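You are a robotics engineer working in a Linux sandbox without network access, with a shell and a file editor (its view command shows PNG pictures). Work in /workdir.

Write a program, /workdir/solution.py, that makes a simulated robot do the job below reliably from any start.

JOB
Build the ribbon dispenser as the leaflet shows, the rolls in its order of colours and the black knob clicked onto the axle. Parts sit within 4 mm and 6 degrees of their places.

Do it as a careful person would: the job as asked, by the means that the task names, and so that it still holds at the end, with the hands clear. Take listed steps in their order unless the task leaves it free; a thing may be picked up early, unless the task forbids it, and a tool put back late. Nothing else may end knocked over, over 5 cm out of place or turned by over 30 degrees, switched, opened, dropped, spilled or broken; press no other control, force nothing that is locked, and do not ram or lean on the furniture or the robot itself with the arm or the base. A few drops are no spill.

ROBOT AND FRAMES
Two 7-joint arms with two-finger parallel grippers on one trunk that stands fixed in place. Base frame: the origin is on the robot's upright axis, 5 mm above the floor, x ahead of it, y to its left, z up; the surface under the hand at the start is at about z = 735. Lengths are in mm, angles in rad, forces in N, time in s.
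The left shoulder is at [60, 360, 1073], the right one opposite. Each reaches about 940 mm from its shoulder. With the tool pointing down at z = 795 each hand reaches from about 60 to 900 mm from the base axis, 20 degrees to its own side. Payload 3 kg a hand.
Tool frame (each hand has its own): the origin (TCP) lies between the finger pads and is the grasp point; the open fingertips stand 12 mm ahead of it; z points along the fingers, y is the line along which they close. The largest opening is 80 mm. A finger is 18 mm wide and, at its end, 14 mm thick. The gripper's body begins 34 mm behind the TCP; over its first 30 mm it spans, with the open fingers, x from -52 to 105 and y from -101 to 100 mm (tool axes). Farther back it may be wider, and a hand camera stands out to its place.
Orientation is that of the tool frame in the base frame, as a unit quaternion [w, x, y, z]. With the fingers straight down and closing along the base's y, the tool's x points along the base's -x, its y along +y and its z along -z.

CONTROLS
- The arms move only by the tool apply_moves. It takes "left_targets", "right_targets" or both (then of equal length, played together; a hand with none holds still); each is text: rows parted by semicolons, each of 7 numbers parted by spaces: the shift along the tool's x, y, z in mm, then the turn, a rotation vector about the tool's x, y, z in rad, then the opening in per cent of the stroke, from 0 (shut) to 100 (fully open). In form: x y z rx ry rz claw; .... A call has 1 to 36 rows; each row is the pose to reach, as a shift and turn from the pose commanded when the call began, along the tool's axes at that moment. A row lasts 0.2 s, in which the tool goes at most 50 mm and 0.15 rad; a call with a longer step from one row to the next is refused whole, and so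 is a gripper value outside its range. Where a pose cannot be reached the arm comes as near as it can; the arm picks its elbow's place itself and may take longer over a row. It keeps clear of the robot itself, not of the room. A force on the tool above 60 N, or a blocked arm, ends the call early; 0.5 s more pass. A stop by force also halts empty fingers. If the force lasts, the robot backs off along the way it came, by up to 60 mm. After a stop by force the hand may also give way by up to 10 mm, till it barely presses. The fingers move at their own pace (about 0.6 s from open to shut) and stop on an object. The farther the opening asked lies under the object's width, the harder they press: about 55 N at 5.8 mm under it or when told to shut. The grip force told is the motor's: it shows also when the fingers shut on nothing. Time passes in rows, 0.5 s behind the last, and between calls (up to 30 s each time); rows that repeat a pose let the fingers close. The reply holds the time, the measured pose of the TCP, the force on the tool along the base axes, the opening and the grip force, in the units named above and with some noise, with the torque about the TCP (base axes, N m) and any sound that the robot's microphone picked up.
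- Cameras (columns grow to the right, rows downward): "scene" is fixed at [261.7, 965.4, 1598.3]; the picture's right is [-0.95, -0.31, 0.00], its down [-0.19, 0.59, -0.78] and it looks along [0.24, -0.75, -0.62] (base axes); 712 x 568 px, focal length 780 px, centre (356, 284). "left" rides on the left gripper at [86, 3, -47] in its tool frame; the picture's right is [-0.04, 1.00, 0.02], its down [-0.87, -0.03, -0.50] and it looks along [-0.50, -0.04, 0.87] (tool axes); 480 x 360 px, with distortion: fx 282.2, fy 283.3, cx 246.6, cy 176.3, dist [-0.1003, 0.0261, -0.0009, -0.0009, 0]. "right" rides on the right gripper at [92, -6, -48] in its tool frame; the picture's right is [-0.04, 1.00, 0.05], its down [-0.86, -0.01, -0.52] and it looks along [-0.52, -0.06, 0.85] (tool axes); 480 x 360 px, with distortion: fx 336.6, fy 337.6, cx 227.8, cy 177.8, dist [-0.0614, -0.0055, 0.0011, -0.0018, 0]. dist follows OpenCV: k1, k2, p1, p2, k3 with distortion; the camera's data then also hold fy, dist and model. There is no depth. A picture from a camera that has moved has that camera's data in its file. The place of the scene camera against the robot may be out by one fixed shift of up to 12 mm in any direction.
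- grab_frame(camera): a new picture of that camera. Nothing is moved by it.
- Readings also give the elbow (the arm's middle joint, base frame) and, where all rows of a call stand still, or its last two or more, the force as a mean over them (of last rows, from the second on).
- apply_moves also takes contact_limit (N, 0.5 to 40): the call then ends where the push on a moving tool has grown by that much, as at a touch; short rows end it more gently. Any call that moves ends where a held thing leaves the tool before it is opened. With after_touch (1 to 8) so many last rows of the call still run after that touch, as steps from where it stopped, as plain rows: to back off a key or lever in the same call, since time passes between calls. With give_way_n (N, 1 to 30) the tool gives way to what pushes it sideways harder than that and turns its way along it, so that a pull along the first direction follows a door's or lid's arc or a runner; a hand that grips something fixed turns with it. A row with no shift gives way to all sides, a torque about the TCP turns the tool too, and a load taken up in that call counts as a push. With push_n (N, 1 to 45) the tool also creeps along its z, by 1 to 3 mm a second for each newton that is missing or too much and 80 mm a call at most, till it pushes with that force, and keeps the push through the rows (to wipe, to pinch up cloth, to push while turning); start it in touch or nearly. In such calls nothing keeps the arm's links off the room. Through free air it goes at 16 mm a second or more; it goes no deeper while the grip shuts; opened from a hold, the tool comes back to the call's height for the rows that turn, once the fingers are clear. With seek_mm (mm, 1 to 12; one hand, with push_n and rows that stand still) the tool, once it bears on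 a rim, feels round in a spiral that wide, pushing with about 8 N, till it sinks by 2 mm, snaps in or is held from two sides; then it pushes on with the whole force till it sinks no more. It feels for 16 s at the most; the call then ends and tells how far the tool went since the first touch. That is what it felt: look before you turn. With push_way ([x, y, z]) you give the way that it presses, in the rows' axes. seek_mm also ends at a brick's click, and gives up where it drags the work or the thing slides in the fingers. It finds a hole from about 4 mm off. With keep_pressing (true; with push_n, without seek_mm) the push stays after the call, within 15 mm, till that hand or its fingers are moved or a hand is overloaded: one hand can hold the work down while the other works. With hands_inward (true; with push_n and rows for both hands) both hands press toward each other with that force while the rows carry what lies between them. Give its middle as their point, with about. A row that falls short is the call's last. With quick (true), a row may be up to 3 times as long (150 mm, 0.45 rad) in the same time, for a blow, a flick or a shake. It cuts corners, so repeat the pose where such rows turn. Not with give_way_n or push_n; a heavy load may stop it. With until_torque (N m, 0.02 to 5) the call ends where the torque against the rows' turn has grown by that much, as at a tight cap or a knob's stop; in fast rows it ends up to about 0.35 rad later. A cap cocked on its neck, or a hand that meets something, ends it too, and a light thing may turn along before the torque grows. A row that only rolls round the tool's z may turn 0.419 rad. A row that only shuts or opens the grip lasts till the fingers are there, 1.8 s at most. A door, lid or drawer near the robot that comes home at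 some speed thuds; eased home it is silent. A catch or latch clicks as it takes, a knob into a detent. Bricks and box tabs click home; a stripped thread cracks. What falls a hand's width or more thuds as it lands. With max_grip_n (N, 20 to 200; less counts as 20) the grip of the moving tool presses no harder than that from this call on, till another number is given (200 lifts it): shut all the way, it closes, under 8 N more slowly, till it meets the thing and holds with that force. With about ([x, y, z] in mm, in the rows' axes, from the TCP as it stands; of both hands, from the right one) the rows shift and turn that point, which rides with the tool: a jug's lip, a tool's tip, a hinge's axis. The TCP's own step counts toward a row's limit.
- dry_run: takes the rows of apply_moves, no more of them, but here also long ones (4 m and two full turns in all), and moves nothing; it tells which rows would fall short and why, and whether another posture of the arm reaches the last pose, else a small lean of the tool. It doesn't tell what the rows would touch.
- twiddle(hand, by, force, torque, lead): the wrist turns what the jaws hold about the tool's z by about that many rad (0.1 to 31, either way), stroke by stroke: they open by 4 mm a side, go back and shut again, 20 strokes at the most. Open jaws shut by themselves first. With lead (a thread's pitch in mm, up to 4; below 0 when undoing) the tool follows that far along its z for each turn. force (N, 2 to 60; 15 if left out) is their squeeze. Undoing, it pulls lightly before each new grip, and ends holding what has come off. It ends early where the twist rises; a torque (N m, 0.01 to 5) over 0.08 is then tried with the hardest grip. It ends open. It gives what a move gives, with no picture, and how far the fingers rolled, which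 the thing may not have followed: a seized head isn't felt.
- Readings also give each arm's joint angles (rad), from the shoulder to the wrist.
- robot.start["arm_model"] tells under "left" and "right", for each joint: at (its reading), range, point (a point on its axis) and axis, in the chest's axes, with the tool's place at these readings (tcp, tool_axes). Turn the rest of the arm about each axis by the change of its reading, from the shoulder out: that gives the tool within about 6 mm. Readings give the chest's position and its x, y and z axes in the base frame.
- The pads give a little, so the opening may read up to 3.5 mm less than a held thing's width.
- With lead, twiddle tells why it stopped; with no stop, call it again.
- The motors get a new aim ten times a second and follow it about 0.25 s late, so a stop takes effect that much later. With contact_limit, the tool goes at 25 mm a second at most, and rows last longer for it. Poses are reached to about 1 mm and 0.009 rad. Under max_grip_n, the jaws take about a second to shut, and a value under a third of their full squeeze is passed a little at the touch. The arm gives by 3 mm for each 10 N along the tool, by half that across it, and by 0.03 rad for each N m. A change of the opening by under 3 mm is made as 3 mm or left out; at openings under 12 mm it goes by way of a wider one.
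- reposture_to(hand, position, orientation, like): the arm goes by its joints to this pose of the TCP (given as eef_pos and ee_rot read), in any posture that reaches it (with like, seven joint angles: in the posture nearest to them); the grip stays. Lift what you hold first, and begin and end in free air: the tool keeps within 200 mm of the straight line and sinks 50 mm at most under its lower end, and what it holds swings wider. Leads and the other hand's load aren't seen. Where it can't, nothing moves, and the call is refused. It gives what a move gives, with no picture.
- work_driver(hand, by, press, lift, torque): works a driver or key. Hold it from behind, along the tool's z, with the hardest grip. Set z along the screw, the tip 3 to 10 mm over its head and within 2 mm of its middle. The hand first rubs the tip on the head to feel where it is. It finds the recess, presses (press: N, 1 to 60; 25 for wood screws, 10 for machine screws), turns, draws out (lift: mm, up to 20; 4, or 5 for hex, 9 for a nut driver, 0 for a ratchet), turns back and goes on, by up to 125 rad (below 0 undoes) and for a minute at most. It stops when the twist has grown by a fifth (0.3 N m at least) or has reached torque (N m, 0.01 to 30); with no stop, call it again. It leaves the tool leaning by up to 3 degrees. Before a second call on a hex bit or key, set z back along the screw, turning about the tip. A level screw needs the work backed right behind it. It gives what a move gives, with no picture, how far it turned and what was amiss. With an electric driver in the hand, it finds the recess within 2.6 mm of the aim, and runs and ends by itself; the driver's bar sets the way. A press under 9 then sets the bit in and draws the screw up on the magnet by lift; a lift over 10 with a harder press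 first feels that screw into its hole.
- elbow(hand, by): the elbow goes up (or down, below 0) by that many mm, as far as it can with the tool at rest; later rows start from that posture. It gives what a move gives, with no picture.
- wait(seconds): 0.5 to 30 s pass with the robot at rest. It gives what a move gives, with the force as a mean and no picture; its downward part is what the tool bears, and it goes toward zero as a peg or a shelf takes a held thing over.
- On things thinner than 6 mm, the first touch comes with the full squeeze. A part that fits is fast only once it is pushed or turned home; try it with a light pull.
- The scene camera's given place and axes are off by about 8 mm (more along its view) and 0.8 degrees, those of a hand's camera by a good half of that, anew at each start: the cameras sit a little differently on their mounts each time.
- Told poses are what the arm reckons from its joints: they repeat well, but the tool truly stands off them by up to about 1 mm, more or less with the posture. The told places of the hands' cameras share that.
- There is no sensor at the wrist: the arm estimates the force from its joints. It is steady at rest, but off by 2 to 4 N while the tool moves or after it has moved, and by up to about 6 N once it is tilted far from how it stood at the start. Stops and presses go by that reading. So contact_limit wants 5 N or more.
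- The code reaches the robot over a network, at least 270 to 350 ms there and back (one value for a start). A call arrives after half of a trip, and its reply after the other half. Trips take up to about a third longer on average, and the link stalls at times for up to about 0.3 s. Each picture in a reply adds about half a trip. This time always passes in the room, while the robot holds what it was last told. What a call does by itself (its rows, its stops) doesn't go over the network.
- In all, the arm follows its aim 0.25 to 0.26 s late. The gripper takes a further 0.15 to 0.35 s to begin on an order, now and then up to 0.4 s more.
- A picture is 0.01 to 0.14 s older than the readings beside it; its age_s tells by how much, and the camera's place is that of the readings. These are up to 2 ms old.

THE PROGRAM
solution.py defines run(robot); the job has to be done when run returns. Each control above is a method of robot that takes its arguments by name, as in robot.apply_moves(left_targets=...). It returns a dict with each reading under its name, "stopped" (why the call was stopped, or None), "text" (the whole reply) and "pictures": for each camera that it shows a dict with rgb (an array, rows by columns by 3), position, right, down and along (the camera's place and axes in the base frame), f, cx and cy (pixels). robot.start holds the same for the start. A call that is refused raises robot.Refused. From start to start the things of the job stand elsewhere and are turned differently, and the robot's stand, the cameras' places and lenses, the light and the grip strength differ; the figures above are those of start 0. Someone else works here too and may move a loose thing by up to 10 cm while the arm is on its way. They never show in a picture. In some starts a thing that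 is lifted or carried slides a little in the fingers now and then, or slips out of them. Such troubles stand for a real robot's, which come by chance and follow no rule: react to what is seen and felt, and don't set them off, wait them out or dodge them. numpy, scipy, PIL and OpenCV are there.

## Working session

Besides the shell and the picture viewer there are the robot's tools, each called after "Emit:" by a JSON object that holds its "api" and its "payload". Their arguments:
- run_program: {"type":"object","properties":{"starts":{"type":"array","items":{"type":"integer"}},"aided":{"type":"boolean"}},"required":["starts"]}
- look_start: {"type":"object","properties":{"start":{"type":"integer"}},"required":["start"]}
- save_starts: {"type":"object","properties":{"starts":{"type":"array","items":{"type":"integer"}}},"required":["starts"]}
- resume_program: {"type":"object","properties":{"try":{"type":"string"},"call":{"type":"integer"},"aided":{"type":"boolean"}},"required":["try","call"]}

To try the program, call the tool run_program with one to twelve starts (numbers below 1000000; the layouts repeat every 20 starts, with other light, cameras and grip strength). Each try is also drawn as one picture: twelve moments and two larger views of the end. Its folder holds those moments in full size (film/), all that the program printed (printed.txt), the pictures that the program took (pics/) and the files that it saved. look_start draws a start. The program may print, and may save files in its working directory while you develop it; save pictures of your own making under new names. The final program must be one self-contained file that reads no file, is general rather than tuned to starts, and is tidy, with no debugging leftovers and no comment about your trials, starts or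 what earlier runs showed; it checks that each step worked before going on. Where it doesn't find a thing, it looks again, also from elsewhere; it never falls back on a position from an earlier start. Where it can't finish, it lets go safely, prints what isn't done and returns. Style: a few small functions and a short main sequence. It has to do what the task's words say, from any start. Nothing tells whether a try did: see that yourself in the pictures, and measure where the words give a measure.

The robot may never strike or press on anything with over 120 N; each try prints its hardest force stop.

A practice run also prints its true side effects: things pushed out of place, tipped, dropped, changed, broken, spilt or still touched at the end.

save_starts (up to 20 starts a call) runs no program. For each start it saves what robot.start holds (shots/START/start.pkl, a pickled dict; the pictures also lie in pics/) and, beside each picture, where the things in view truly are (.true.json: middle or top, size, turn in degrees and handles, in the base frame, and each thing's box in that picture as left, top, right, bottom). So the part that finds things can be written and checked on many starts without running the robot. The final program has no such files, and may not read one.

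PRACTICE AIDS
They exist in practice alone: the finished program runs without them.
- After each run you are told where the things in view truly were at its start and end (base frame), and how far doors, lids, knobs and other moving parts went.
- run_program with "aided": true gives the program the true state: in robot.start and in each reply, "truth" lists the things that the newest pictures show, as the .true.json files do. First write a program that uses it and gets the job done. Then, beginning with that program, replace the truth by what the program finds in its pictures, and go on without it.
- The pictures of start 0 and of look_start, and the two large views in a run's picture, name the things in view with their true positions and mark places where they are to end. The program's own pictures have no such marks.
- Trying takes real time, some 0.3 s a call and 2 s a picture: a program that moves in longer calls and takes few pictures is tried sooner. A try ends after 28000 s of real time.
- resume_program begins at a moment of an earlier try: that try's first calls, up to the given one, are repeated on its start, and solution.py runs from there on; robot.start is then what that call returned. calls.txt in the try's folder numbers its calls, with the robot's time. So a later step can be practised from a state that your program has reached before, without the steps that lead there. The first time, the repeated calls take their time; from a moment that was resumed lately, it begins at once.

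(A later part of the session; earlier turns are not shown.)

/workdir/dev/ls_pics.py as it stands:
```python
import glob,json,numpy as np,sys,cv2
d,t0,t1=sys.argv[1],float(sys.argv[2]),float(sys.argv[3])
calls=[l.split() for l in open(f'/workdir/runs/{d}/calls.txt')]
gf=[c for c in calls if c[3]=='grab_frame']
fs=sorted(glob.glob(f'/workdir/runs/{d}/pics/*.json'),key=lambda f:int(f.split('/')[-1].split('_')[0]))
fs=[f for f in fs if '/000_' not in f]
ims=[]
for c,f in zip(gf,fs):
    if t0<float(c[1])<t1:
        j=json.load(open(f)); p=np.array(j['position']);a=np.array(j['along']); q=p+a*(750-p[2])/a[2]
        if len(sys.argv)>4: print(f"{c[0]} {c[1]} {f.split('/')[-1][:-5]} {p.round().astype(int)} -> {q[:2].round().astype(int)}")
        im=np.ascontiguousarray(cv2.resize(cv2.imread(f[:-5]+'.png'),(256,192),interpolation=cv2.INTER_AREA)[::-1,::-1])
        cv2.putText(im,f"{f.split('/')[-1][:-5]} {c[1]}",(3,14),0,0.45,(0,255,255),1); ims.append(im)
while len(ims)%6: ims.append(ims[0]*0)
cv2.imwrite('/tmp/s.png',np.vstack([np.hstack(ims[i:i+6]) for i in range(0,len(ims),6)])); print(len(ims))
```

View /tmp/s.png

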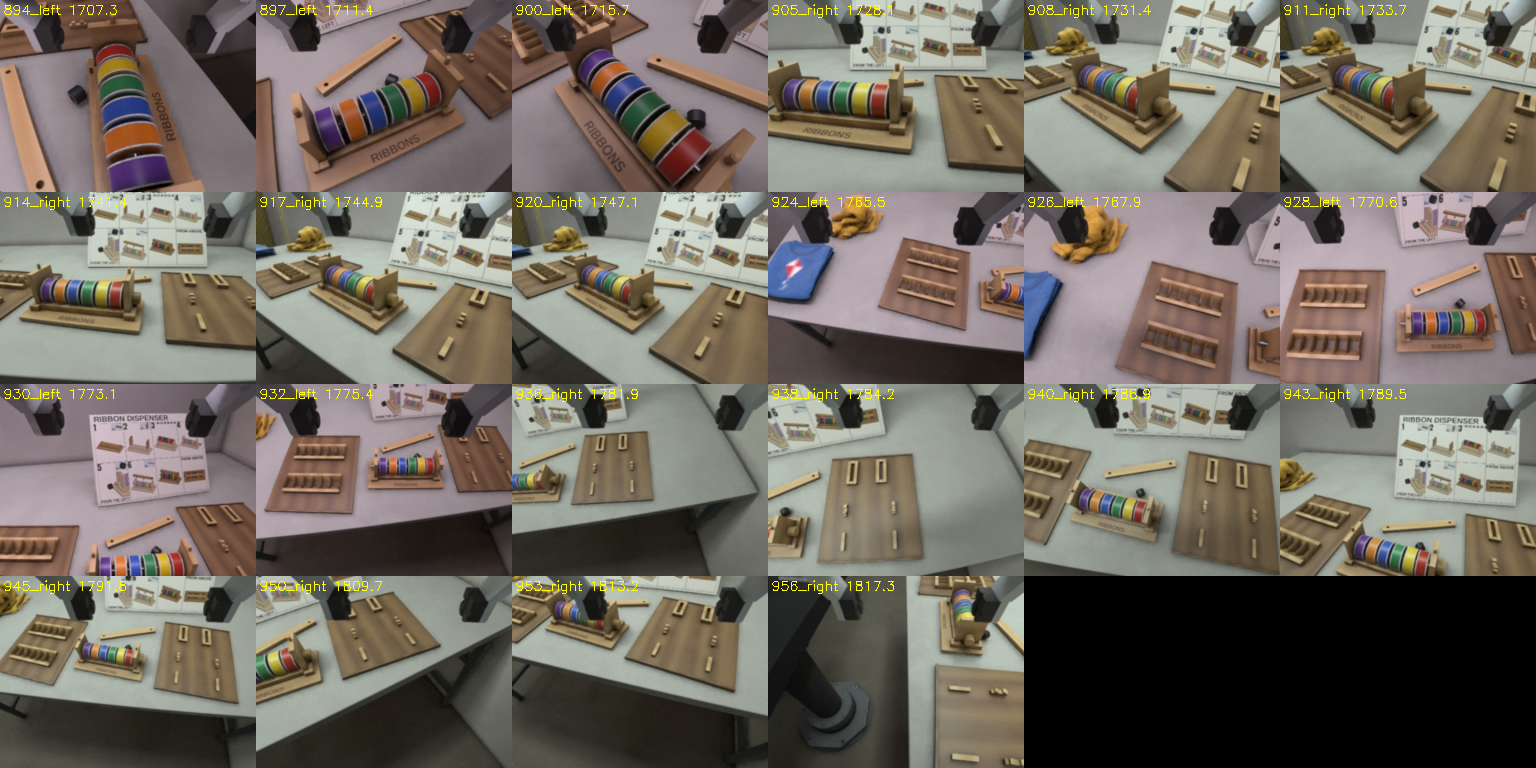

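View /workdir/runs/052_start206/film.png

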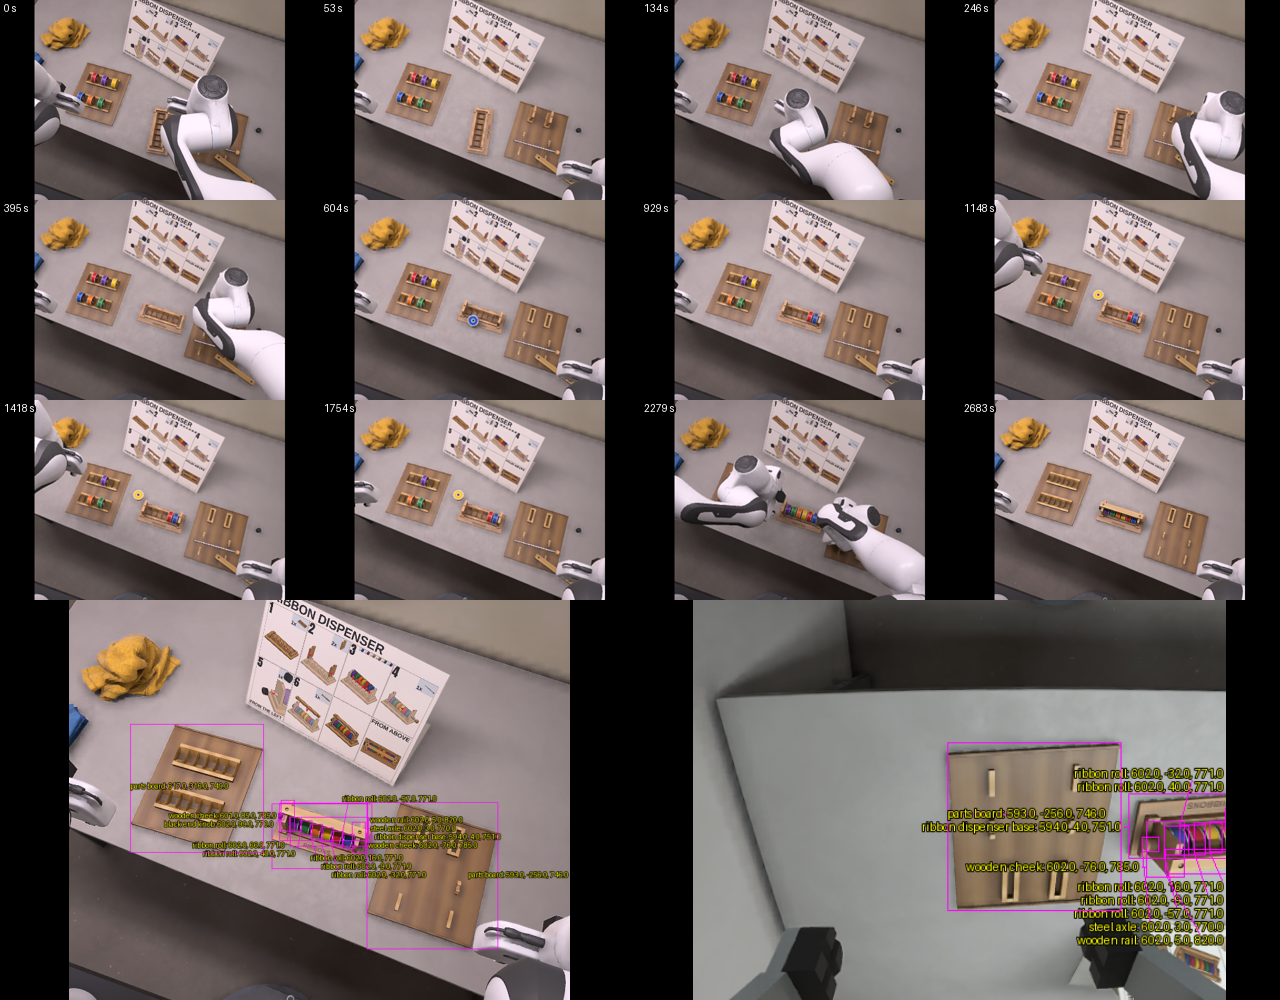

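```bash
cd /workdir && cat src/30_view.py src/55_bench.py; cat dev/common.py
```

```text
# ---------------------------------------------------------------- pictures

DIRECTIONS = 12


def ramp(value, low, high):
    return np.clip((value - low) / (high - low), 0, 1)


def blur(image, sigma):
    return cv2.GaussianBlur(image, (0, 0), sigma)


def direction_of(run):
    return np.rint(np.arctan2(run[..., 1], run[..., 0]) * (DIRECTIONS / np.pi)).astype(int) % DIRECTIONS


def hue_match(hue, name):
    return np.abs((hue - HUES[name] + 180) % 360 - 180)


def neutral_colour(rgb, earlier):
    """The colour in which this picture shows grey things; it is sought near that of the earlier pictures."""
    pixels = cv2.resize(rgb, (80, 60), interpolation=cv2.INTER_AREA).reshape(-1, 3) + 1.0
    pixels = pixels[pixels.sum(1) > 0.6 * np.percentile(pixels.sum(1), 95)]
    colour = np.median(earlier, axis=0) if earlier else np.full(3, 170.0)
    for limit in (0.12,) if earlier else (0.35, 0.15, 0.1):
        grey = pixels[np.ptp(np.log(pixels / colour), axis=1) < limit]
        colour = np.median(grey, axis=0) if len(grey) > 300 else colour
    return colour


def told_pose(picture):
    axes = np.transpose([picture["right"], picture["down"], picture["along"]])
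    return frame(Rotation.from_matrix(axes).as_matrix(), picture["position"])


class View:
    """One picture of a hand camera, with its lens and its pose."""

    def __init__(self, picture, camera, hands):
        self.told, self.camera, self.hands, self.sway = told_pose(picture), camera, hands, np.zeros(6)
        self.focal = (picture["f"], picture.get("fy", picture["f"]))
        self.centre = (picture["cx"], picture["cy"])
        self.distortion = [float(k) for k in picture.get("dist", [0] * 5)]
        camera.greys.append(neutral_colour(picture["rgb"], camera.greys))
        self.image = blur((picture["rgb"] / camera.greys[-1]).astype(np.float32), 0.7)
        self.size = np.array(self.image.shape[1::-1])
        self.explained = np.zeros((DIRECTIONS, *self.image.shape[:2]), bool)

    @property
    def pose(self):
        return self.told @ twist(self.camera.error) @ twist(self.sway)

    def lens(self, local):
        """Pixels of points given in the camera's frame."""
        depth = np.maximum(local[..., 2], 1)
        x, y = local[..., 0] / depth, local[..., 1] / depth
        k1, k2, p1, p2, k3 = self.distortion
        r = np.minimum(x * x + y * y, 1.8)
        gain = 1 + r * (k1 + r * (k2 + r * k3)) + np.clip(2 * (p1 * y + p2 * x), -0.1, 0.1)
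        return np.stack([(x * gain + p2 * r) * self.focal[0] + self.centre[0],
                         (y * gain + p1 * r) * self.focal[1] + self.centre[1]], axis=-1)

    def project(self, points):
        return self.lens(carry(inv(self.pose), points))

    def index(self, pixels):
        whole = np.clip(pixels + 0.5, 0, self.size - 1).astype(np.int32)
        return whole[..., 1], whole[..., 0]

    def shows(self, points):
        return self.usable[self.index(self.project(points))]

    def visible(self, body, others):
        """The edge points of a body that nothing hides, and their edge rows."""
        eye = self.pose[:3, 3]
        local, seen = outline(body.shape.edges, carry(inv(body.pose), eye))
        points = carry(body.pose, local)
        seen = seen & self.shows(points)
        for other in {body, *others, *self.hands[1:]}:
            seen[seen] = ~other.hides(eye, points[seen] + 2.5 * unit(eye - points[seen]) * (other is not body))
        return points[seen], body.shape.edges[seen]

    def explain(self, bodies):
        """Note which edges belong to known bodies, so that a search passes them over."""
        marks = np.zeros(self.explained.shape, np.uint8)
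        for body in bodies:
            points, edges = self.visible(body, bodies)
            pixels = self.project(points)
            run = self.project(points + edges[:, 3:6] @ body.pose[:3, :3].T) - pixels
            marks[((direction_of(run) + np.c_[-1:2]) % DIRECTIONS, *self.index(pixels))] = 1
        self.explained = np.array([cv2.dilate(layer, np.ones((3, 3))) > 0 for layer in marks])

    def usable(self):
        """The pixels that are neither at the border nor behind a gripper."""
        grid = np.mgrid[1.5:self.size[0]:4, 1.5:self.size[1]:4].T
        matrix = np.array([[self.focal[0], 0, self.centre[0]], [0, self.focal[1], self.centre[1]], [0, 0, 1]])
        flat = cv2.undistortPoints(grid.reshape(-1, 1, 2), matrix, np.array(self.distortion))[:, 0]
        far = carry(self.pose, 200 * np.c_[flat, np.ones(len(flat))])
        clear = ~self.hands[0].hides(self.pose[:3, 3], far).reshape(grid.shape[:2])
        return np.pad(clear[1:-1, 1:-1], 1).repeat(4, 0).repeat(4, 1)

    def contrast(self):
        """Brightness and two colour differences, against the brightness nearby."""
        mix = np.float32([[0.33, 0.34, 0.33], [1.2, 0, -1.2], [-0.6, 1.2, -0.6]])
        return self.image @ mix.T / np.sqrt(blur(self.image.mean(2), 8) + 0.05)[..., None]

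    def edge_maps(self):
        """How much each pixel looks like an edge of each direction, with wide and with narrow leeway."""
        dy, dx = np.gradient(blur(self.contrast, 0.7), axis=(0, 1))
        tensor = ((dx + 1j * dy) ** 2).sum(2)
        strength, angle = np.sqrt(np.abs(tensor)), np.angle(tensor) / 2
        strength = ramp(strength, 0.006, 0.04) * (strength / (cv2.dilate(strength, np.ones((3, 3))) + 1e-6)) ** 2
        maps = [np.float32(strength * np.sin(angle - k * np.pi / DIRECTIONS) ** 12) for k in range(DIRECTIONS)]
        return [np.float16([blur(cv2.dilate(m, np.ones((size, size))), size / 4) for m in maps]) for size in (7, 3)]

    def materials(self):
        """How much each pixel looks like wood, plain grey, black, steel and each ribbon."""
        hue, saturation, value = cv2.split(cv2.cvtColor(self.image + 0.02, cv2.COLOR_RGB2HSV))
        plain = ramp(saturation, 0.3, 0.15)
        maps = [ramp(saturation, 0.17, 0.33) * ramp(np.abs(hue - 31), 28, 17), plain * ramp(value, 0.25, 0.45),
                ramp(value, 0.6, 0.35) * ramp(saturation, 0.45, 0.28), ramp(saturation, 0.4, 0.15)]
        for name in HUES:
            leeway = {"red": 11.5, "orange": 9, "yellow": 9}.get(name, 20)
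            maps.append(ramp(hue_match(hue, name), 2 * leeway, leeway) * ramp(saturation * leeway ** 0.5, 1.5, 2.2))
        return np.float16(maps)

    def find_edges(self, pixels, along, outward, materials, reach):
        """For each pixel the offset to the likeliest edge across it, and how clear that edge is."""
        offsets = np.arange(-reach - 1, reach + 1.1, 0.5)
        grid = pixels[:, None] + offsets[:, None] * outward[:, None]
        profile = sum(cv2.remap(self.contrast, np.float32(grid + k * along[:, None]), None, cv2.INTER_CUBIC)
                      for k in (-1.5, 0, 1.5)) / 3
        change = profile[:, 2:] - profile[:, :-2]
        slope = np.linalg.norm(change, axis=2)
        change[materials == STEEL] = np.maximum(change[materials == STEEL], 0)
        for material, mix in ((STEEL, (0.6, 1, 0)), (BLACK, (1, 1, 0)), (PLAIN, (-1, 0.25, 0))):
            slope[materials == material] = np.maximum(change[materials == material] @ mix, 0)
        inner, offsets = slope[:, 1:-1], offsets[2:-2]
        peaks = (inner >= slope[:, :-2]) & (inner > slope[:, 2:])
        best = np.argmax(peaks * np.sqrt(inner) * np.exp(-(offsets / reach) ** 2), axis=1)
        rows = np.arange(len(best))
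        before, at, after = slope[rows, best], slope[rows, best + 1], slope[rows, best + 2]
        fine = 0.25 * (before - after) / np.minimum(before - 2 * at + after, -1e-9)
        glow = 0.45 * (materials == PLAIN)
        return offsets[best] + np.clip(fine, -0.5, 0.5) - glow, ramp(at, 0.008, 0.035) * peaks[rows, best]


class Camera:
    """What is known of one hand's camera: its told pose on the hand, the error of that, its colour cast."""

    def __init__(self, mount):
        self.mount, self.error, self.greys = mount, np.zeros(6), []


# ---------------------------------------------------------------- moving about over the table

MIDDLE = np.array([680.0, 0.0, 735.0])
HEADROOM = 112.0


class Relief:
    """The height of the things on the table, on a grid of 1 mm."""

    corner, size = np.array([150, -900]), np.array([1200, 1800])

    def __init__(self, bodies, floor):
        self.heights = np.full(self.size, floor, np.float32)
        for body in bodies:
            for planes, corners in zip(body.shape.planes, np.split(body.corners, body.shape.breaks)):
                self.add(planes @ inv(body.pose), corners[:, :2] - self.corner)

    def add(self, planes, corners):
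        (x0, y0), (x1, y1) = np.clip([corners.min(0), corners.max(0) + 1], 0, self.size).astype(int)
        cells = np.moveaxis(np.mgrid[x0:x1, y0:y1], 0, 2) + self.corner
        slope = planes[:, 2] + 1e-9
        crossing = -(cells @ planes[:, :2].T + planes[:, 3]) / slope
        top, bottom = crossing[..., slope > 0].min(2), crossing[..., slope < 0].max(2)
        self.heights[x0:x1, y0:y1] = np.maximum(self.heights[x0:x1, y0:y1], top * (top > bottom))

    def grown(self, margin):
        new = copy.copy(self)
        new.heights = (cv2.dilate if margin > 0 else cv2.erode)(self.heights, np.ones([2 * abs(margin) + 1] * 2))
        return new

    def roomy(self):
        return self.grown(3)

    def wide(self):
        return self.grown(10)

    def vast(self):
        return self.grown(70)

    def lean(self):
        return self.grown(-3)

    def gaps(self, poses, points):
        """How high points are above the relief, for each of many poses."""
        x, y, z = (np.float32(poses[:, k, :3]) @ points.T + np.float32(poses[:, k, 3:]) for k in range(3))
        cells = [np.clip(v + (0.5 - c), 0, n - 1).astype(np.int32) for v, c, n in zip((x, y), self.corner, self.size)]
        return z - self.heights[tuple(cells)]

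    def least_gaps(self, poses, points):
        return np.concatenate([self.gaps(some, points).min(1) for some in np.array_split(poses, len(poses) // 999 + 1)])

    def misfit(self, poses, shape, slack):
        """By how much more than the slack a shape would float above the relief or, below 0, be sunk in it."""
        points = np.vstack([shape.samples(50)[:, :3], shape.samples(9)[:, :3] / 4])
        sunk = np.minimum(self.lean.least_gaps(poses, points) + slack, 0)
        return sunk + np.maximum(self.roomy.least_gaps(poses, points) - slack - 40, 0)

    def clears(self, poses, points, least=0.0):
        clear = np.ones(len(poses), bool)
        for some in np.split(points, range(84, len(points), 400)):
            clear[clear] = self.least_gaps(poses[clear], some) >= least
        return clear


class Bench:
    """The two arms and what is known of the things before them."""

    def __init__(self, robot):
        self.robot = robot
        self.arms = self.left, self.right = Arm(robot, "left"), Arm(robot, "right")
        self.left.other, self.right.other = self.right, self.left
        self.things, self.table, self.scale = [], MIDDLE[2], 1.0
        self.base, self.leaflet, self.boards = None, None, []

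    def load(self, arm):
        return next((thing for thing in self.things if thing.holder is arm), None)

    def besides(self, *bodies):
        return [thing for thing in self.things if thing not in bodies and thing.holder not in filter(None, bodies)]

    def relief(self, part):
        return Relief(self.besides(part), self.table)

    def airspace(self, arm):
        """What an arm has to stay above on its way: the level of all parts, the leaflet, the other hand."""
        tall = [thing for thing in self.besides(self.load(arm)) if thing.corners[:, 2].max() > self.table + HEADROOM]
        return Relief(tall + [arm.other.hand()], self.table + HEADROOM).grown(22)

    def bulk(self, arm):
        """Points on an arm's hand and on what it holds."""
        part = self.load(arm)
        points = hand_shape(STROKE).edges[::8, :3]
        return np.float32(np.vstack([points, carry(part.offset, part.points[::3])]) if part else points)

    def above(self, pose, height=130):
        return shift(z=max(0, self.table + height - pose[2, 3])) @ pose

    def travel(self, arm, target, *onward):
        """Take an arm up, across and down to a pose, provided that it can also go on from there."""
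        way = self.open_route(arm, target, onward)
        if not way and arm.twisted:
            self.park(arm)
            way = self.open_route(arm, target, onward)
        if way:
            arm.go(*way)
        if not way or onward and not arm.tuck_in(arm.way(onward, 0.5)):
            arm.missed += [target, *onward]
            raise Trouble(f"the {arm.side} arm found no way")

    def open_route(self, arm, target, onward):
        return next((way for way in itertools.islice(self.routes(arm, target), 3) if arm.reaches(*way, *onward)), None)

    def routes(self, arm, target):
        """The lowest clear way to a pose, then ways that swing nearer to the robot."""
        airspace, bulk = self.airspace(arm), self.bulk(arm)
        for back in (0, 120, 240):
            for height in (130, 160, 200, 260, 340):
                up, over = self.above(arm.aim, height), self.above(target, height)
                way = [up, *[shift(-back * ramp(pose[0, 3], 350, 750)) @ pose for pose in (up, over) if back], over]
                if airspace.clears(np.array(arm.way(way, 0.5)[len(arm.way([up], 0.5)):]), bulk).all():
                    yield way + [target]
                    break

    def park(self, *arms):
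        """Take arms home; one that holds something waits over the table, so that nothing can fall to the floor."""
        for arm in arms:
            if self.load(arm):
                board = self.boards[self.arms.index(arm)]
                wait = shift(board.pose[0, 3], HOME_Y * arm.sign, self.table + 190) @ aimed(0)
                arm.move(*next(self.routes(arm, wait), [self.above(arm.aim, 190)]))
                if arm.twisted:
                    self.untwist(arm, shift(z=100) @ wait)
            elif gap(arm.aim, arm.home)[0] > 5:
                ways = itertools.chain(self.routes(arm, arm.porch), self.routes(arm, arm.home))
                arm.move(*next(ways, [self.above(arm.aim, 300)]))
                self.untwist(arm, arm.home)

    def untwist(self, arm, pose):
        """Take an arm to a pose in its usual posture, once it is well up in the air."""
        if arm.pose[2, 3] < self.table + 185:
            arm.move(self.above(arm.aim, 200))
        if arm.pose[2, 3] > self.table + HEADROOM + 55:
            arm.reposture(pose, arm.posture)

    def picture(self, arm):
        picture = self.robot.grab_frame(camera=arm.side)["pictures"][arm.side]
        return View(picture, arm.camera, [arm.hand(3), arm.other.hand(3)])

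    def look(self, arm, point, directions, distance=170, past=(), unlike=()):
        """Take a picture of a point, about along one of the directions, past some bodies, unlike other directions."""
        turns = [aimed(yaw, lean) for yaw in range(0, 360, 15) for lean in (-40, -28, -15, 0, 15, 30)]
        aims = [inv(shift(*carry(arm.camera.mount, np.array([0, -0.1, 1]) * (distance + more))))
                for more in (0, 40, 90, 150, 250)]
        poses = (shift(*point) @ np.array(turns)[:, None] @ np.array(aims)).reshape(-1, 4, 4)
        sights = point - (poses @ arm.camera.mount)[:, :3, 3]
        cost = (arm.strain(poses) + np.linalg.norm(sights, axis=1) / 60
                + 3 * np.arccos(0.999 * (unit(sights) @ unit(np.array(directions)).T).max(1))
                + 2 * sum(ramp(unit(sights) @ unit(direction), 0.92, 1) for direction in unlike)
                + 10 * sum(body.hides(point, point - sights) for body in past)
                + 20 * ramp(arm.sign * (poses[:, 1] - arm.other.pose[1]) @ [0, 0, -180, 1], 280, 200))
        cost[~self.airspace(arm).clears(poses, self.bulk(arm), 5)] = np.inf
        for choice in np.argsort(cost)[:min(6, np.isfinite(cost).sum())]:
            with contextlib.suppress(Trouble):
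                self.travel(arm, poses[choice])
                return self.picture(arm)
        raise Trouble(f"the {arm.side} arm found no place to look from")

    def look_around(self, arm, point, yaws, distance, past=(), slant=27):
        """Pictures of a point from several sides; the yaws count from the arm's bearing to it."""
        self.park(arm.other)
        bearing, views = heading(point - arm.shoulder), []
        for yaw in yaws:
            unlike = [point - view.pose[:3, 3] for view in views] + [-Z] * (slant > 20)
            views.append(self.look(arm, point, [aimed(bearing + yaw, -slant)[:3, 2]], distance, past, unlike))
        return views

    def nearest(self, point):
        return min(self.arms, key=lambda arm: np.linalg.norm(point - arm.shoulder) + 1000 * bool(self.load(arm)))


import glob,pickle,time,sys,os
os.environ['OMP_NUM_THREADS']='1'; os.environ['OPENBLAS_NUM_THREADS']='1'
for f in sorted(glob.glob('/workdir/src/*.py')): exec(compile(open(f).read(),f,'exec'))
cv2.setNumThreads(1)
np.set_printoptions(precision=2,suppress=True,linewidth=200)
def load(path):
    sh,tr=pickle.load(open(path+'/shots.pkl','rb'))
    cams={'left':Camera(None),'right':Camera(None)}; vs=[]
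    for tag,side,pic,hs in sh:
        if side=='right': hs=hs[::-1]
        v=View(pic,cams[side],[Body(hand_shape(round(w),3),p) for p,w in hs]); v.tag,v.side,v.rgb=tag,side,pic['rgb']; vs.append(v)
    return vs,tr,cams
def draw(v,bodies,sc=2,others=()):
    im=cv2.resize(np.ascontiguousarray(v.rgb[...,::-1]),None,fx=sc,fy=sc,interpolation=cv2.INTER_CUBIC)
    v.sway=getattr(v,'last_sway',v.sway)
    for b in bodies:
        P,_,m,w=sight(b,v,{*bodies,*others}-{b},2)
        if len(P):
          for p,e,w1 in zip(v.project(P),m,w): cv2.circle(im,tuple((((p+.5)*sc-.5)*8).astype(int)),5,(255,0,0) if w1<.3 else (0,255,0) if abs(e)<.8 else (0,0,255),-1,cv2.LINE_AA,3)
    v.sway=np.zeros(6)
    return np.ascontiguousarray(im[::-1,::-1])
def tile(ims,nc,path):
    ims=list(ims)
    while len(ims)%nc: ims.append(ims[0]*0)
    cv2.imwrite(path,np.vstack([np.hstack(ims[i:i+nc]) for i in range(0,len(ims),nc)]))
def RUN(s): return f'/workdir/runs/00{8+(int(s)>9)}_start{s}'
def loadc(s):
    path=RUN(s); vs,tr,cams=load(path); sc,bp,er=pickle.load(open(path+'/cal.pkl','rb'))
    for k in cams: cams[k].error=er[k]
    return vs,tr,sc,bp
```

```bash
cd /workdir && cat src/20_shape.py; grep -n "def knob_shape" -A12 src/25_kit.py; grep -n "def roll_shape" -A14 src/25_kit.py; sed -n 1,12p src/25_kit.py
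```

```text
# ---------------------------------------------------------------- shapes

EDGE_STEP = 2.0
WOOD, PLAIN, BLACK, STEEL, RIBBON = range(5)
END, SIDE = (1, 0), (0, 1)


class Solid:
    """A convex piece: its corners, its face planes, and rows for points along its edges.

    An edge row holds a point, the edge's direction, the normals of the two faces that meet
    there, a radius and a material. With a radius it stands for the side line of a cylinder.
    """

    def __init__(self, corners, edges=None, material=WOOD):
        self.corners = np.array(corners, float)
        hull = ConvexHull(self.corners)
        self.planes = np.unique(hull.equations.round(4), axis=0)
        edges = np.reshape(list(self.creases(hull)) if edges is None else edges, (-1, 13))
        self.edges = np.c_[edges, np.full(len(edges), material)]

    def creases(self, hull):
        normals = hull.equations[:, :3]
        for i, neighbours in enumerate(hull.neighbors):
            for j in neighbours:
                if i < j and normals[i] @ normals[j] < 0.85:
                    a, b = self.corners[np.intersect1d(hull.simplices[i], hull.simplices[j])]
                    for point in spaced(a, b):
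                        yield np.r_[point, unit(b - a), normals[i], normals[j], 0]


def spaced(a, b, most=200):
    return np.linspace(a, b, min(round(np.linalg.norm(b - a) / EDGE_STEP), most) + 1)[1:-1]


def box(xs, ys, zs):
    return Solid(list(itertools.product(xs, ys, zs)))


def rim(centre, radius, facing, faces=(END, SIDE)):
    """Edge rows of a circle; the normals of its two faces are given along the axis and outward."""
    across = np.roll(facing, 1)
    rows = []
    for angle in np.linspace(0, 2 * np.pi, int(np.clip(3 * radius, 16, 48)), endpoint=False):
        out = np.cos(angle) * across + np.sin(angle) * np.cross(facing, across)
        normals = unit(np.array(faces) @ [facing, out])
        rows.append(np.r_[centre + radius * out, np.cross(facing, out), normals.ravel(), 0])
    return rows


def cylinder(axis, start, end, radius, tapers=((0, 0), (0, 0)), material=WOOD):
    """A cylinder on one of the axes; each taper is a length and the radius that it takes off."""
    corners, edges, full = [], [], []
    for at, way, (length, less) in zip((start, end), (-1, 1), tapers):
        full.append(axis * (at - way * length))
        slope = (less, length) if less and material != WOOD else SIDE
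        shoulder = rim(full[-1], radius, axis * way, (slope, SIDE))
        edges += rim(axis * at, radius - less, axis * way, (END, slope)) + shoulder * (slope != SIDE)
        corners += shoulder
    sides = [np.r_[point, axis, axis, -axis, side * radius] for side in (-1, 1) for point in spaced(*full, 18)]
    return Solid([row[:3] for row in corners + edges], edges + sides, material)


def bore(centre, axis, half_length, radius):
    return [row for way in (-1, 1) for row in rim(centre + way * half_length * axis, radius, way * axis, (END, END))]


def spots(xs, ys, zs, normal, material):
    """Rows for points on a surface: where, which way it faces, and what it should look like."""
    return [np.r_[point, normal, material] for point in itertools.product(xs, ys, zs)]


class Shape:
    """Solids joined into one rigid part, with the holes and coloured spots by which it is known."""

    def __init__(self, solids, holes=(), patches=()):
        self.planes = [solid.planes for solid in solids]
        self.corners = np.vstack([solid.corners for solid in solids])
        self.breaks = np.cumsum([len(solid.corners) for solid in solids])
        self.spots = np.reshape(patches, (-1, 7))
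        edges = np.vstack([solid.edges for solid in solids])
        point, one, other = edges[:, :3], 0.2 * edges[:, 6:9], 0.2 * edges[:, 9:12]
        joined = np.any([self.depth(point + a - 0.5 * b) > 0 for a, b in ((one, other), (other, one))], axis=0)
        self.edges = np.vstack([edges[~joined | (edges[:, 12] != 0)], *[np.r_[row, WOOD] for row in holes]])
        self.clarity = 1 - 0.35 * np.mean(np.isin(self.edges[:, 13], (STEEL, PLAIN)))

    def scaled(self, factor):
        new = copy.copy(self)
        new.planes = [planes * [1, 1, 1, factor] for planes in self.planes]
        new.corners, new.edges, new.spots = self.corners * factor, self.edges.copy(), self.spots.copy()
        new.edges[:, [0, 1, 2, 12]] *= factor
        new.spots[:, :3] *= factor
        return new

    def samples(self, count):
        return np.float32(self.edges[np.linspace(0, len(self.edges) - 1, count).astype(int)])

    def depth(self, points):
        """How deep points lie inside the shape; below 0 outside."""
        return np.max([-(points @ planes[:, :3].T + planes[:, 3]).max(-1) for planes in self.planes], axis=0)

    def hides(self, eye, points):
        """Which points the shape hides from an eye."""
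        hidden = np.zeros(len(points), bool)
        for planes in self.planes:
            slope = (points - eye) @ planes[:, :3].T + 1e-9
            crossing = -(planes[:, :3] @ eye + planes[:, 3] + 0.2) / slope
            enter = np.where(slope < 0, crossing, 0).max(1, initial=0)
            hidden |= enter < np.where(slope > 0, crossing, 1).min(1, initial=1)
        return hidden


def outline(edges, eye):
    """Where edge rows lie as seen from an eye (or a stack of eyes), and which show; creases do in wood only."""
    point, along, radius = edges[:, :3], edges[:, 3:6], edges[:, 12:13]
    one, other = (eye @ normal.T - (point * normal).sum(1) for normal in (edges[:, 6:9], edges[:, 9:12]))
    if radius.any():
        out = eye[..., None, :] - point - along * one[..., None]
        ratio = radius / np.sqrt(np.einsum("...i,...i", out, out)[..., None] + 1e-6)
        point = point + ratio * (out * ratio + np.cross(along, out) * np.sqrt(np.maximum(1 - ratio ** 2, 0)))
    return point, (np.maximum(one, other) >= 0) & ((edges[:, 13] == WOOD) | (one * other <= 0))


class Body:
    """A shape at a pose; with a holder (an arm or another body) it moves along with that."""

    def __init__(self, shape, pose=SAME, holder=None):
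        self.shape, self.holder = shape, holder
        self.pose, self.support, self.score = pose, 0, 0

    @property
    def pose(self):
        return self.holder.pose @ self.offset if self.holder else self.offset

    @pose.setter
    def pose(self, pose):
        self.offset = inv(self.holder.pose) @ pose if self.holder else pose

    @property
    def held(self):
        return isinstance(self.holder, Arm)

    @property
    def corners(self):
        return carry(self.pose, self.shape.corners)

    def pass_to(self, holder):
        pose, self.holder = self.pose, holder
        self.pose = pose

    def depth(self, points):
        return self.shape.depth(carry(inv(self.pose), points))

    def hides(self, eye, points):
        back = inv(self.pose)
        return self.shape.hides(carry(back, eye), carry(back, points))


79:def knob_shape():
80-    solids = [cylinder(X, -8.5, 8.5, 10.8, ((2.7, 2.7), (0, 0)), BLACK)]
81-    return Shape(solids, rim(8.5 * X, 4.6, X, (END, END)), spots((-3, 3), (-4, 4), (-4, 4), 0 * Z, BLACK))
82-
83-
84-def rail_shape():
85-    holes = [row for e in BOTH for row in bore(e * SLOT_X * X, Z, 5.9, 3.8)]
86-    return Shape([box((-100, 100), (-10.9, 10.9), (-5.9, 5.9))], holes,
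87-                 spots((-95, -60, -20, 20, 60, 95), (-5, 5), [0], 0 * Z, WOOD))
88-
89-
90-@functools.lru_cache(maxsize=None)
91-def hand_shape(opening, margin=0):
65:def roll_shape(colour):
66-    ring = [carry(turn(X, angle), Z) for angle in range(0, 360, 45)]
67-    ribbon = [np.r_[24 * out + 4 * e * X, out, RIBBON + colour] for out in ring for e in BOTH]
68-    faces = [np.r_[16 * out + 10 * e * X, e * X, RIBBON + colour] for out in ring[::2] for e in BOTH]
69-    flanges = [cylinder(X, x - 0.8, x + 0.8, 25, material=PLAIN) for x in (-9.1, 9.1)]
70-    return Shape([cylinder(X, -9, 9, 23.8)] + flanges, bore(0 * X, X, 10, 8.9), ribbon + faces)
71-
72-
73-def axle_shape():
74-    solids = [cylinder(X, -105, 90, 4, ((4, 2.2), (0, 0)), STEEL), cylinder(X, 90, 105, 11, ((0, 0), (1.5, 1.5)))]
75-    return Shape(solids, (), spots(np.linspace(-98, 82, 9), [0], [0], 0 * Z, STEEL)
76-                 + spots((95, 100), (-5, 5), [0], 0 * Z, WOOD))
77-
78-
79-def knob_shape():
# ---------------------------------------------------------------- the kit, in mm at its nominal size
# In the dispenser's frame x runs along the axle toward its head, the lettered front is at -y.

HUES = {"red": 0, "orange": 25, "yellow": 48, "green": 138, "blue": 222, "purple": 267}
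PITCH, SLOT_X, AXLE_Z, FLOOR_Z, BOARD_Z, CHEEK_HEIGHT = 26.07, 85.8, 36.2, 9.0, 5.4, 72.0
SHEET = shift(y=-96, z=4.7) @ turn(X, 61.2)
BOTH = (-1, 1)
FINGERTIP = 12.0


def cradle(y, z):
    """The two sloped rails and the pointed dividers that hold a row of rolls."""
```

Emit:
{"api": "save_starts", "payload": {"starts": [203,206]}}

```text
shots/203: start.pkl, pics/000_scene.true.json, pics/000_right.true.json, pics/000_left.true.json
shots/206: start.pkl, pics/000_scene.true.json, pics/000_right.true.json, pics/000_left.true.json
```

```bash
cd /workdir && python3 dev/ls_pics.py 052_start206 960 1160; sed -n 1,200p src/50_arm.py | grep -n "class Arm" -A42
```

```text
36
65:class Arm:
66-    def __init__(self, robot, side):
67-        self.robot, self.side, self.other = robot, side, None
68-        self.sign = 1 if side == "left" else -1
69-        chest = frame(np.transpose(robot.start["chest axes"]), robot.start["chest position"])
70-        self.linkage = Linkage(robot.start["arm_model"][side], chest)
71-        self.shoulder = self.linkage.points[1]
72-        self.home = shift(HOME_X, HOME_Y * self.sign, 1100) @ aimed(0, 5)
73-        self.porch = shift(140, -30 * self.sign) @ self.home
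74-        self.posture = [-0.25 * self.sign, -0.6, 0.22 * self.sign, 2.55, 0.12 * self.sign, 1.3, -0.12 * self.sign]
75-        self.wall, self.missed, self.snaps = shift(y=620 * self.sign), [], 0
76-        self.read(robot.start)
77-        self.aim, self.opening = self.pose, STROKE
78-        self.camera = Camera(inv(self.pose) @ told_pose(robot.start["pictures"][side]))
79-
80-    def read(self, reply):
81-        w, x, y, z = reply[self.side + "_ee_rot"]
82-        self.pose = frame(Rotation.from_quat([x, y, z, w]).as_matrix(), reply[self.side + "_eef_pos"])
83-        self.width, self.elbow, self.reply = reply[self.side + "_grip_width"], reply[self.side + "_elbow"], reply
84-        self.joints = np.array(reply[self.side + "_joint angles"], float)
85-        self.snaps += "snap" in reply.get("text", "")
86-
87-    @property
88-    def twisted(self):
89-        """Whether the upper arm has turned round or the wrist is bent backward."""
90-        return abs(self.joints[2]) > 1.3 or self.joints[5] < 0.1
91-
92-    def hand(self, margin=0):
93-        return Body(hand_shape(round(self.width), margin), self.pose)
94-
95-    def wrist(self, poses):
96-        """The wrist's place, its bearing from the shoulder, and its roll off the middle of its range."""
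97-        across, closing, along, place = np.moveaxis(poses[..., :3, :], -1, 0)
98-        flange = place - 207 * along
99-        forearm = unit((flange - self.shoulder) * [1, 1, 0]) - 0.45 * Z
100-        offset = unit(np.cross(along, np.cross(forearm, along)))
101-        roll = np.degrees(np.arctan2(-(offset * closing).sum(-1), -(offset * across).sum(-1))) + 45 * self.sign
102-        return flange - 88 * offset, heading(forearm), (roll + 180) % 360 - 180
103-
104-    def underside(self, poses):
105-        """The lowest point of the wrist's housing, which dips as the axis of its joint tilts."""
106-        place = self.wrist(poses)[0]
107-        axis = unit(np.cross(poses[..., :3, 2], place - poses[..., :3, 3]))
```

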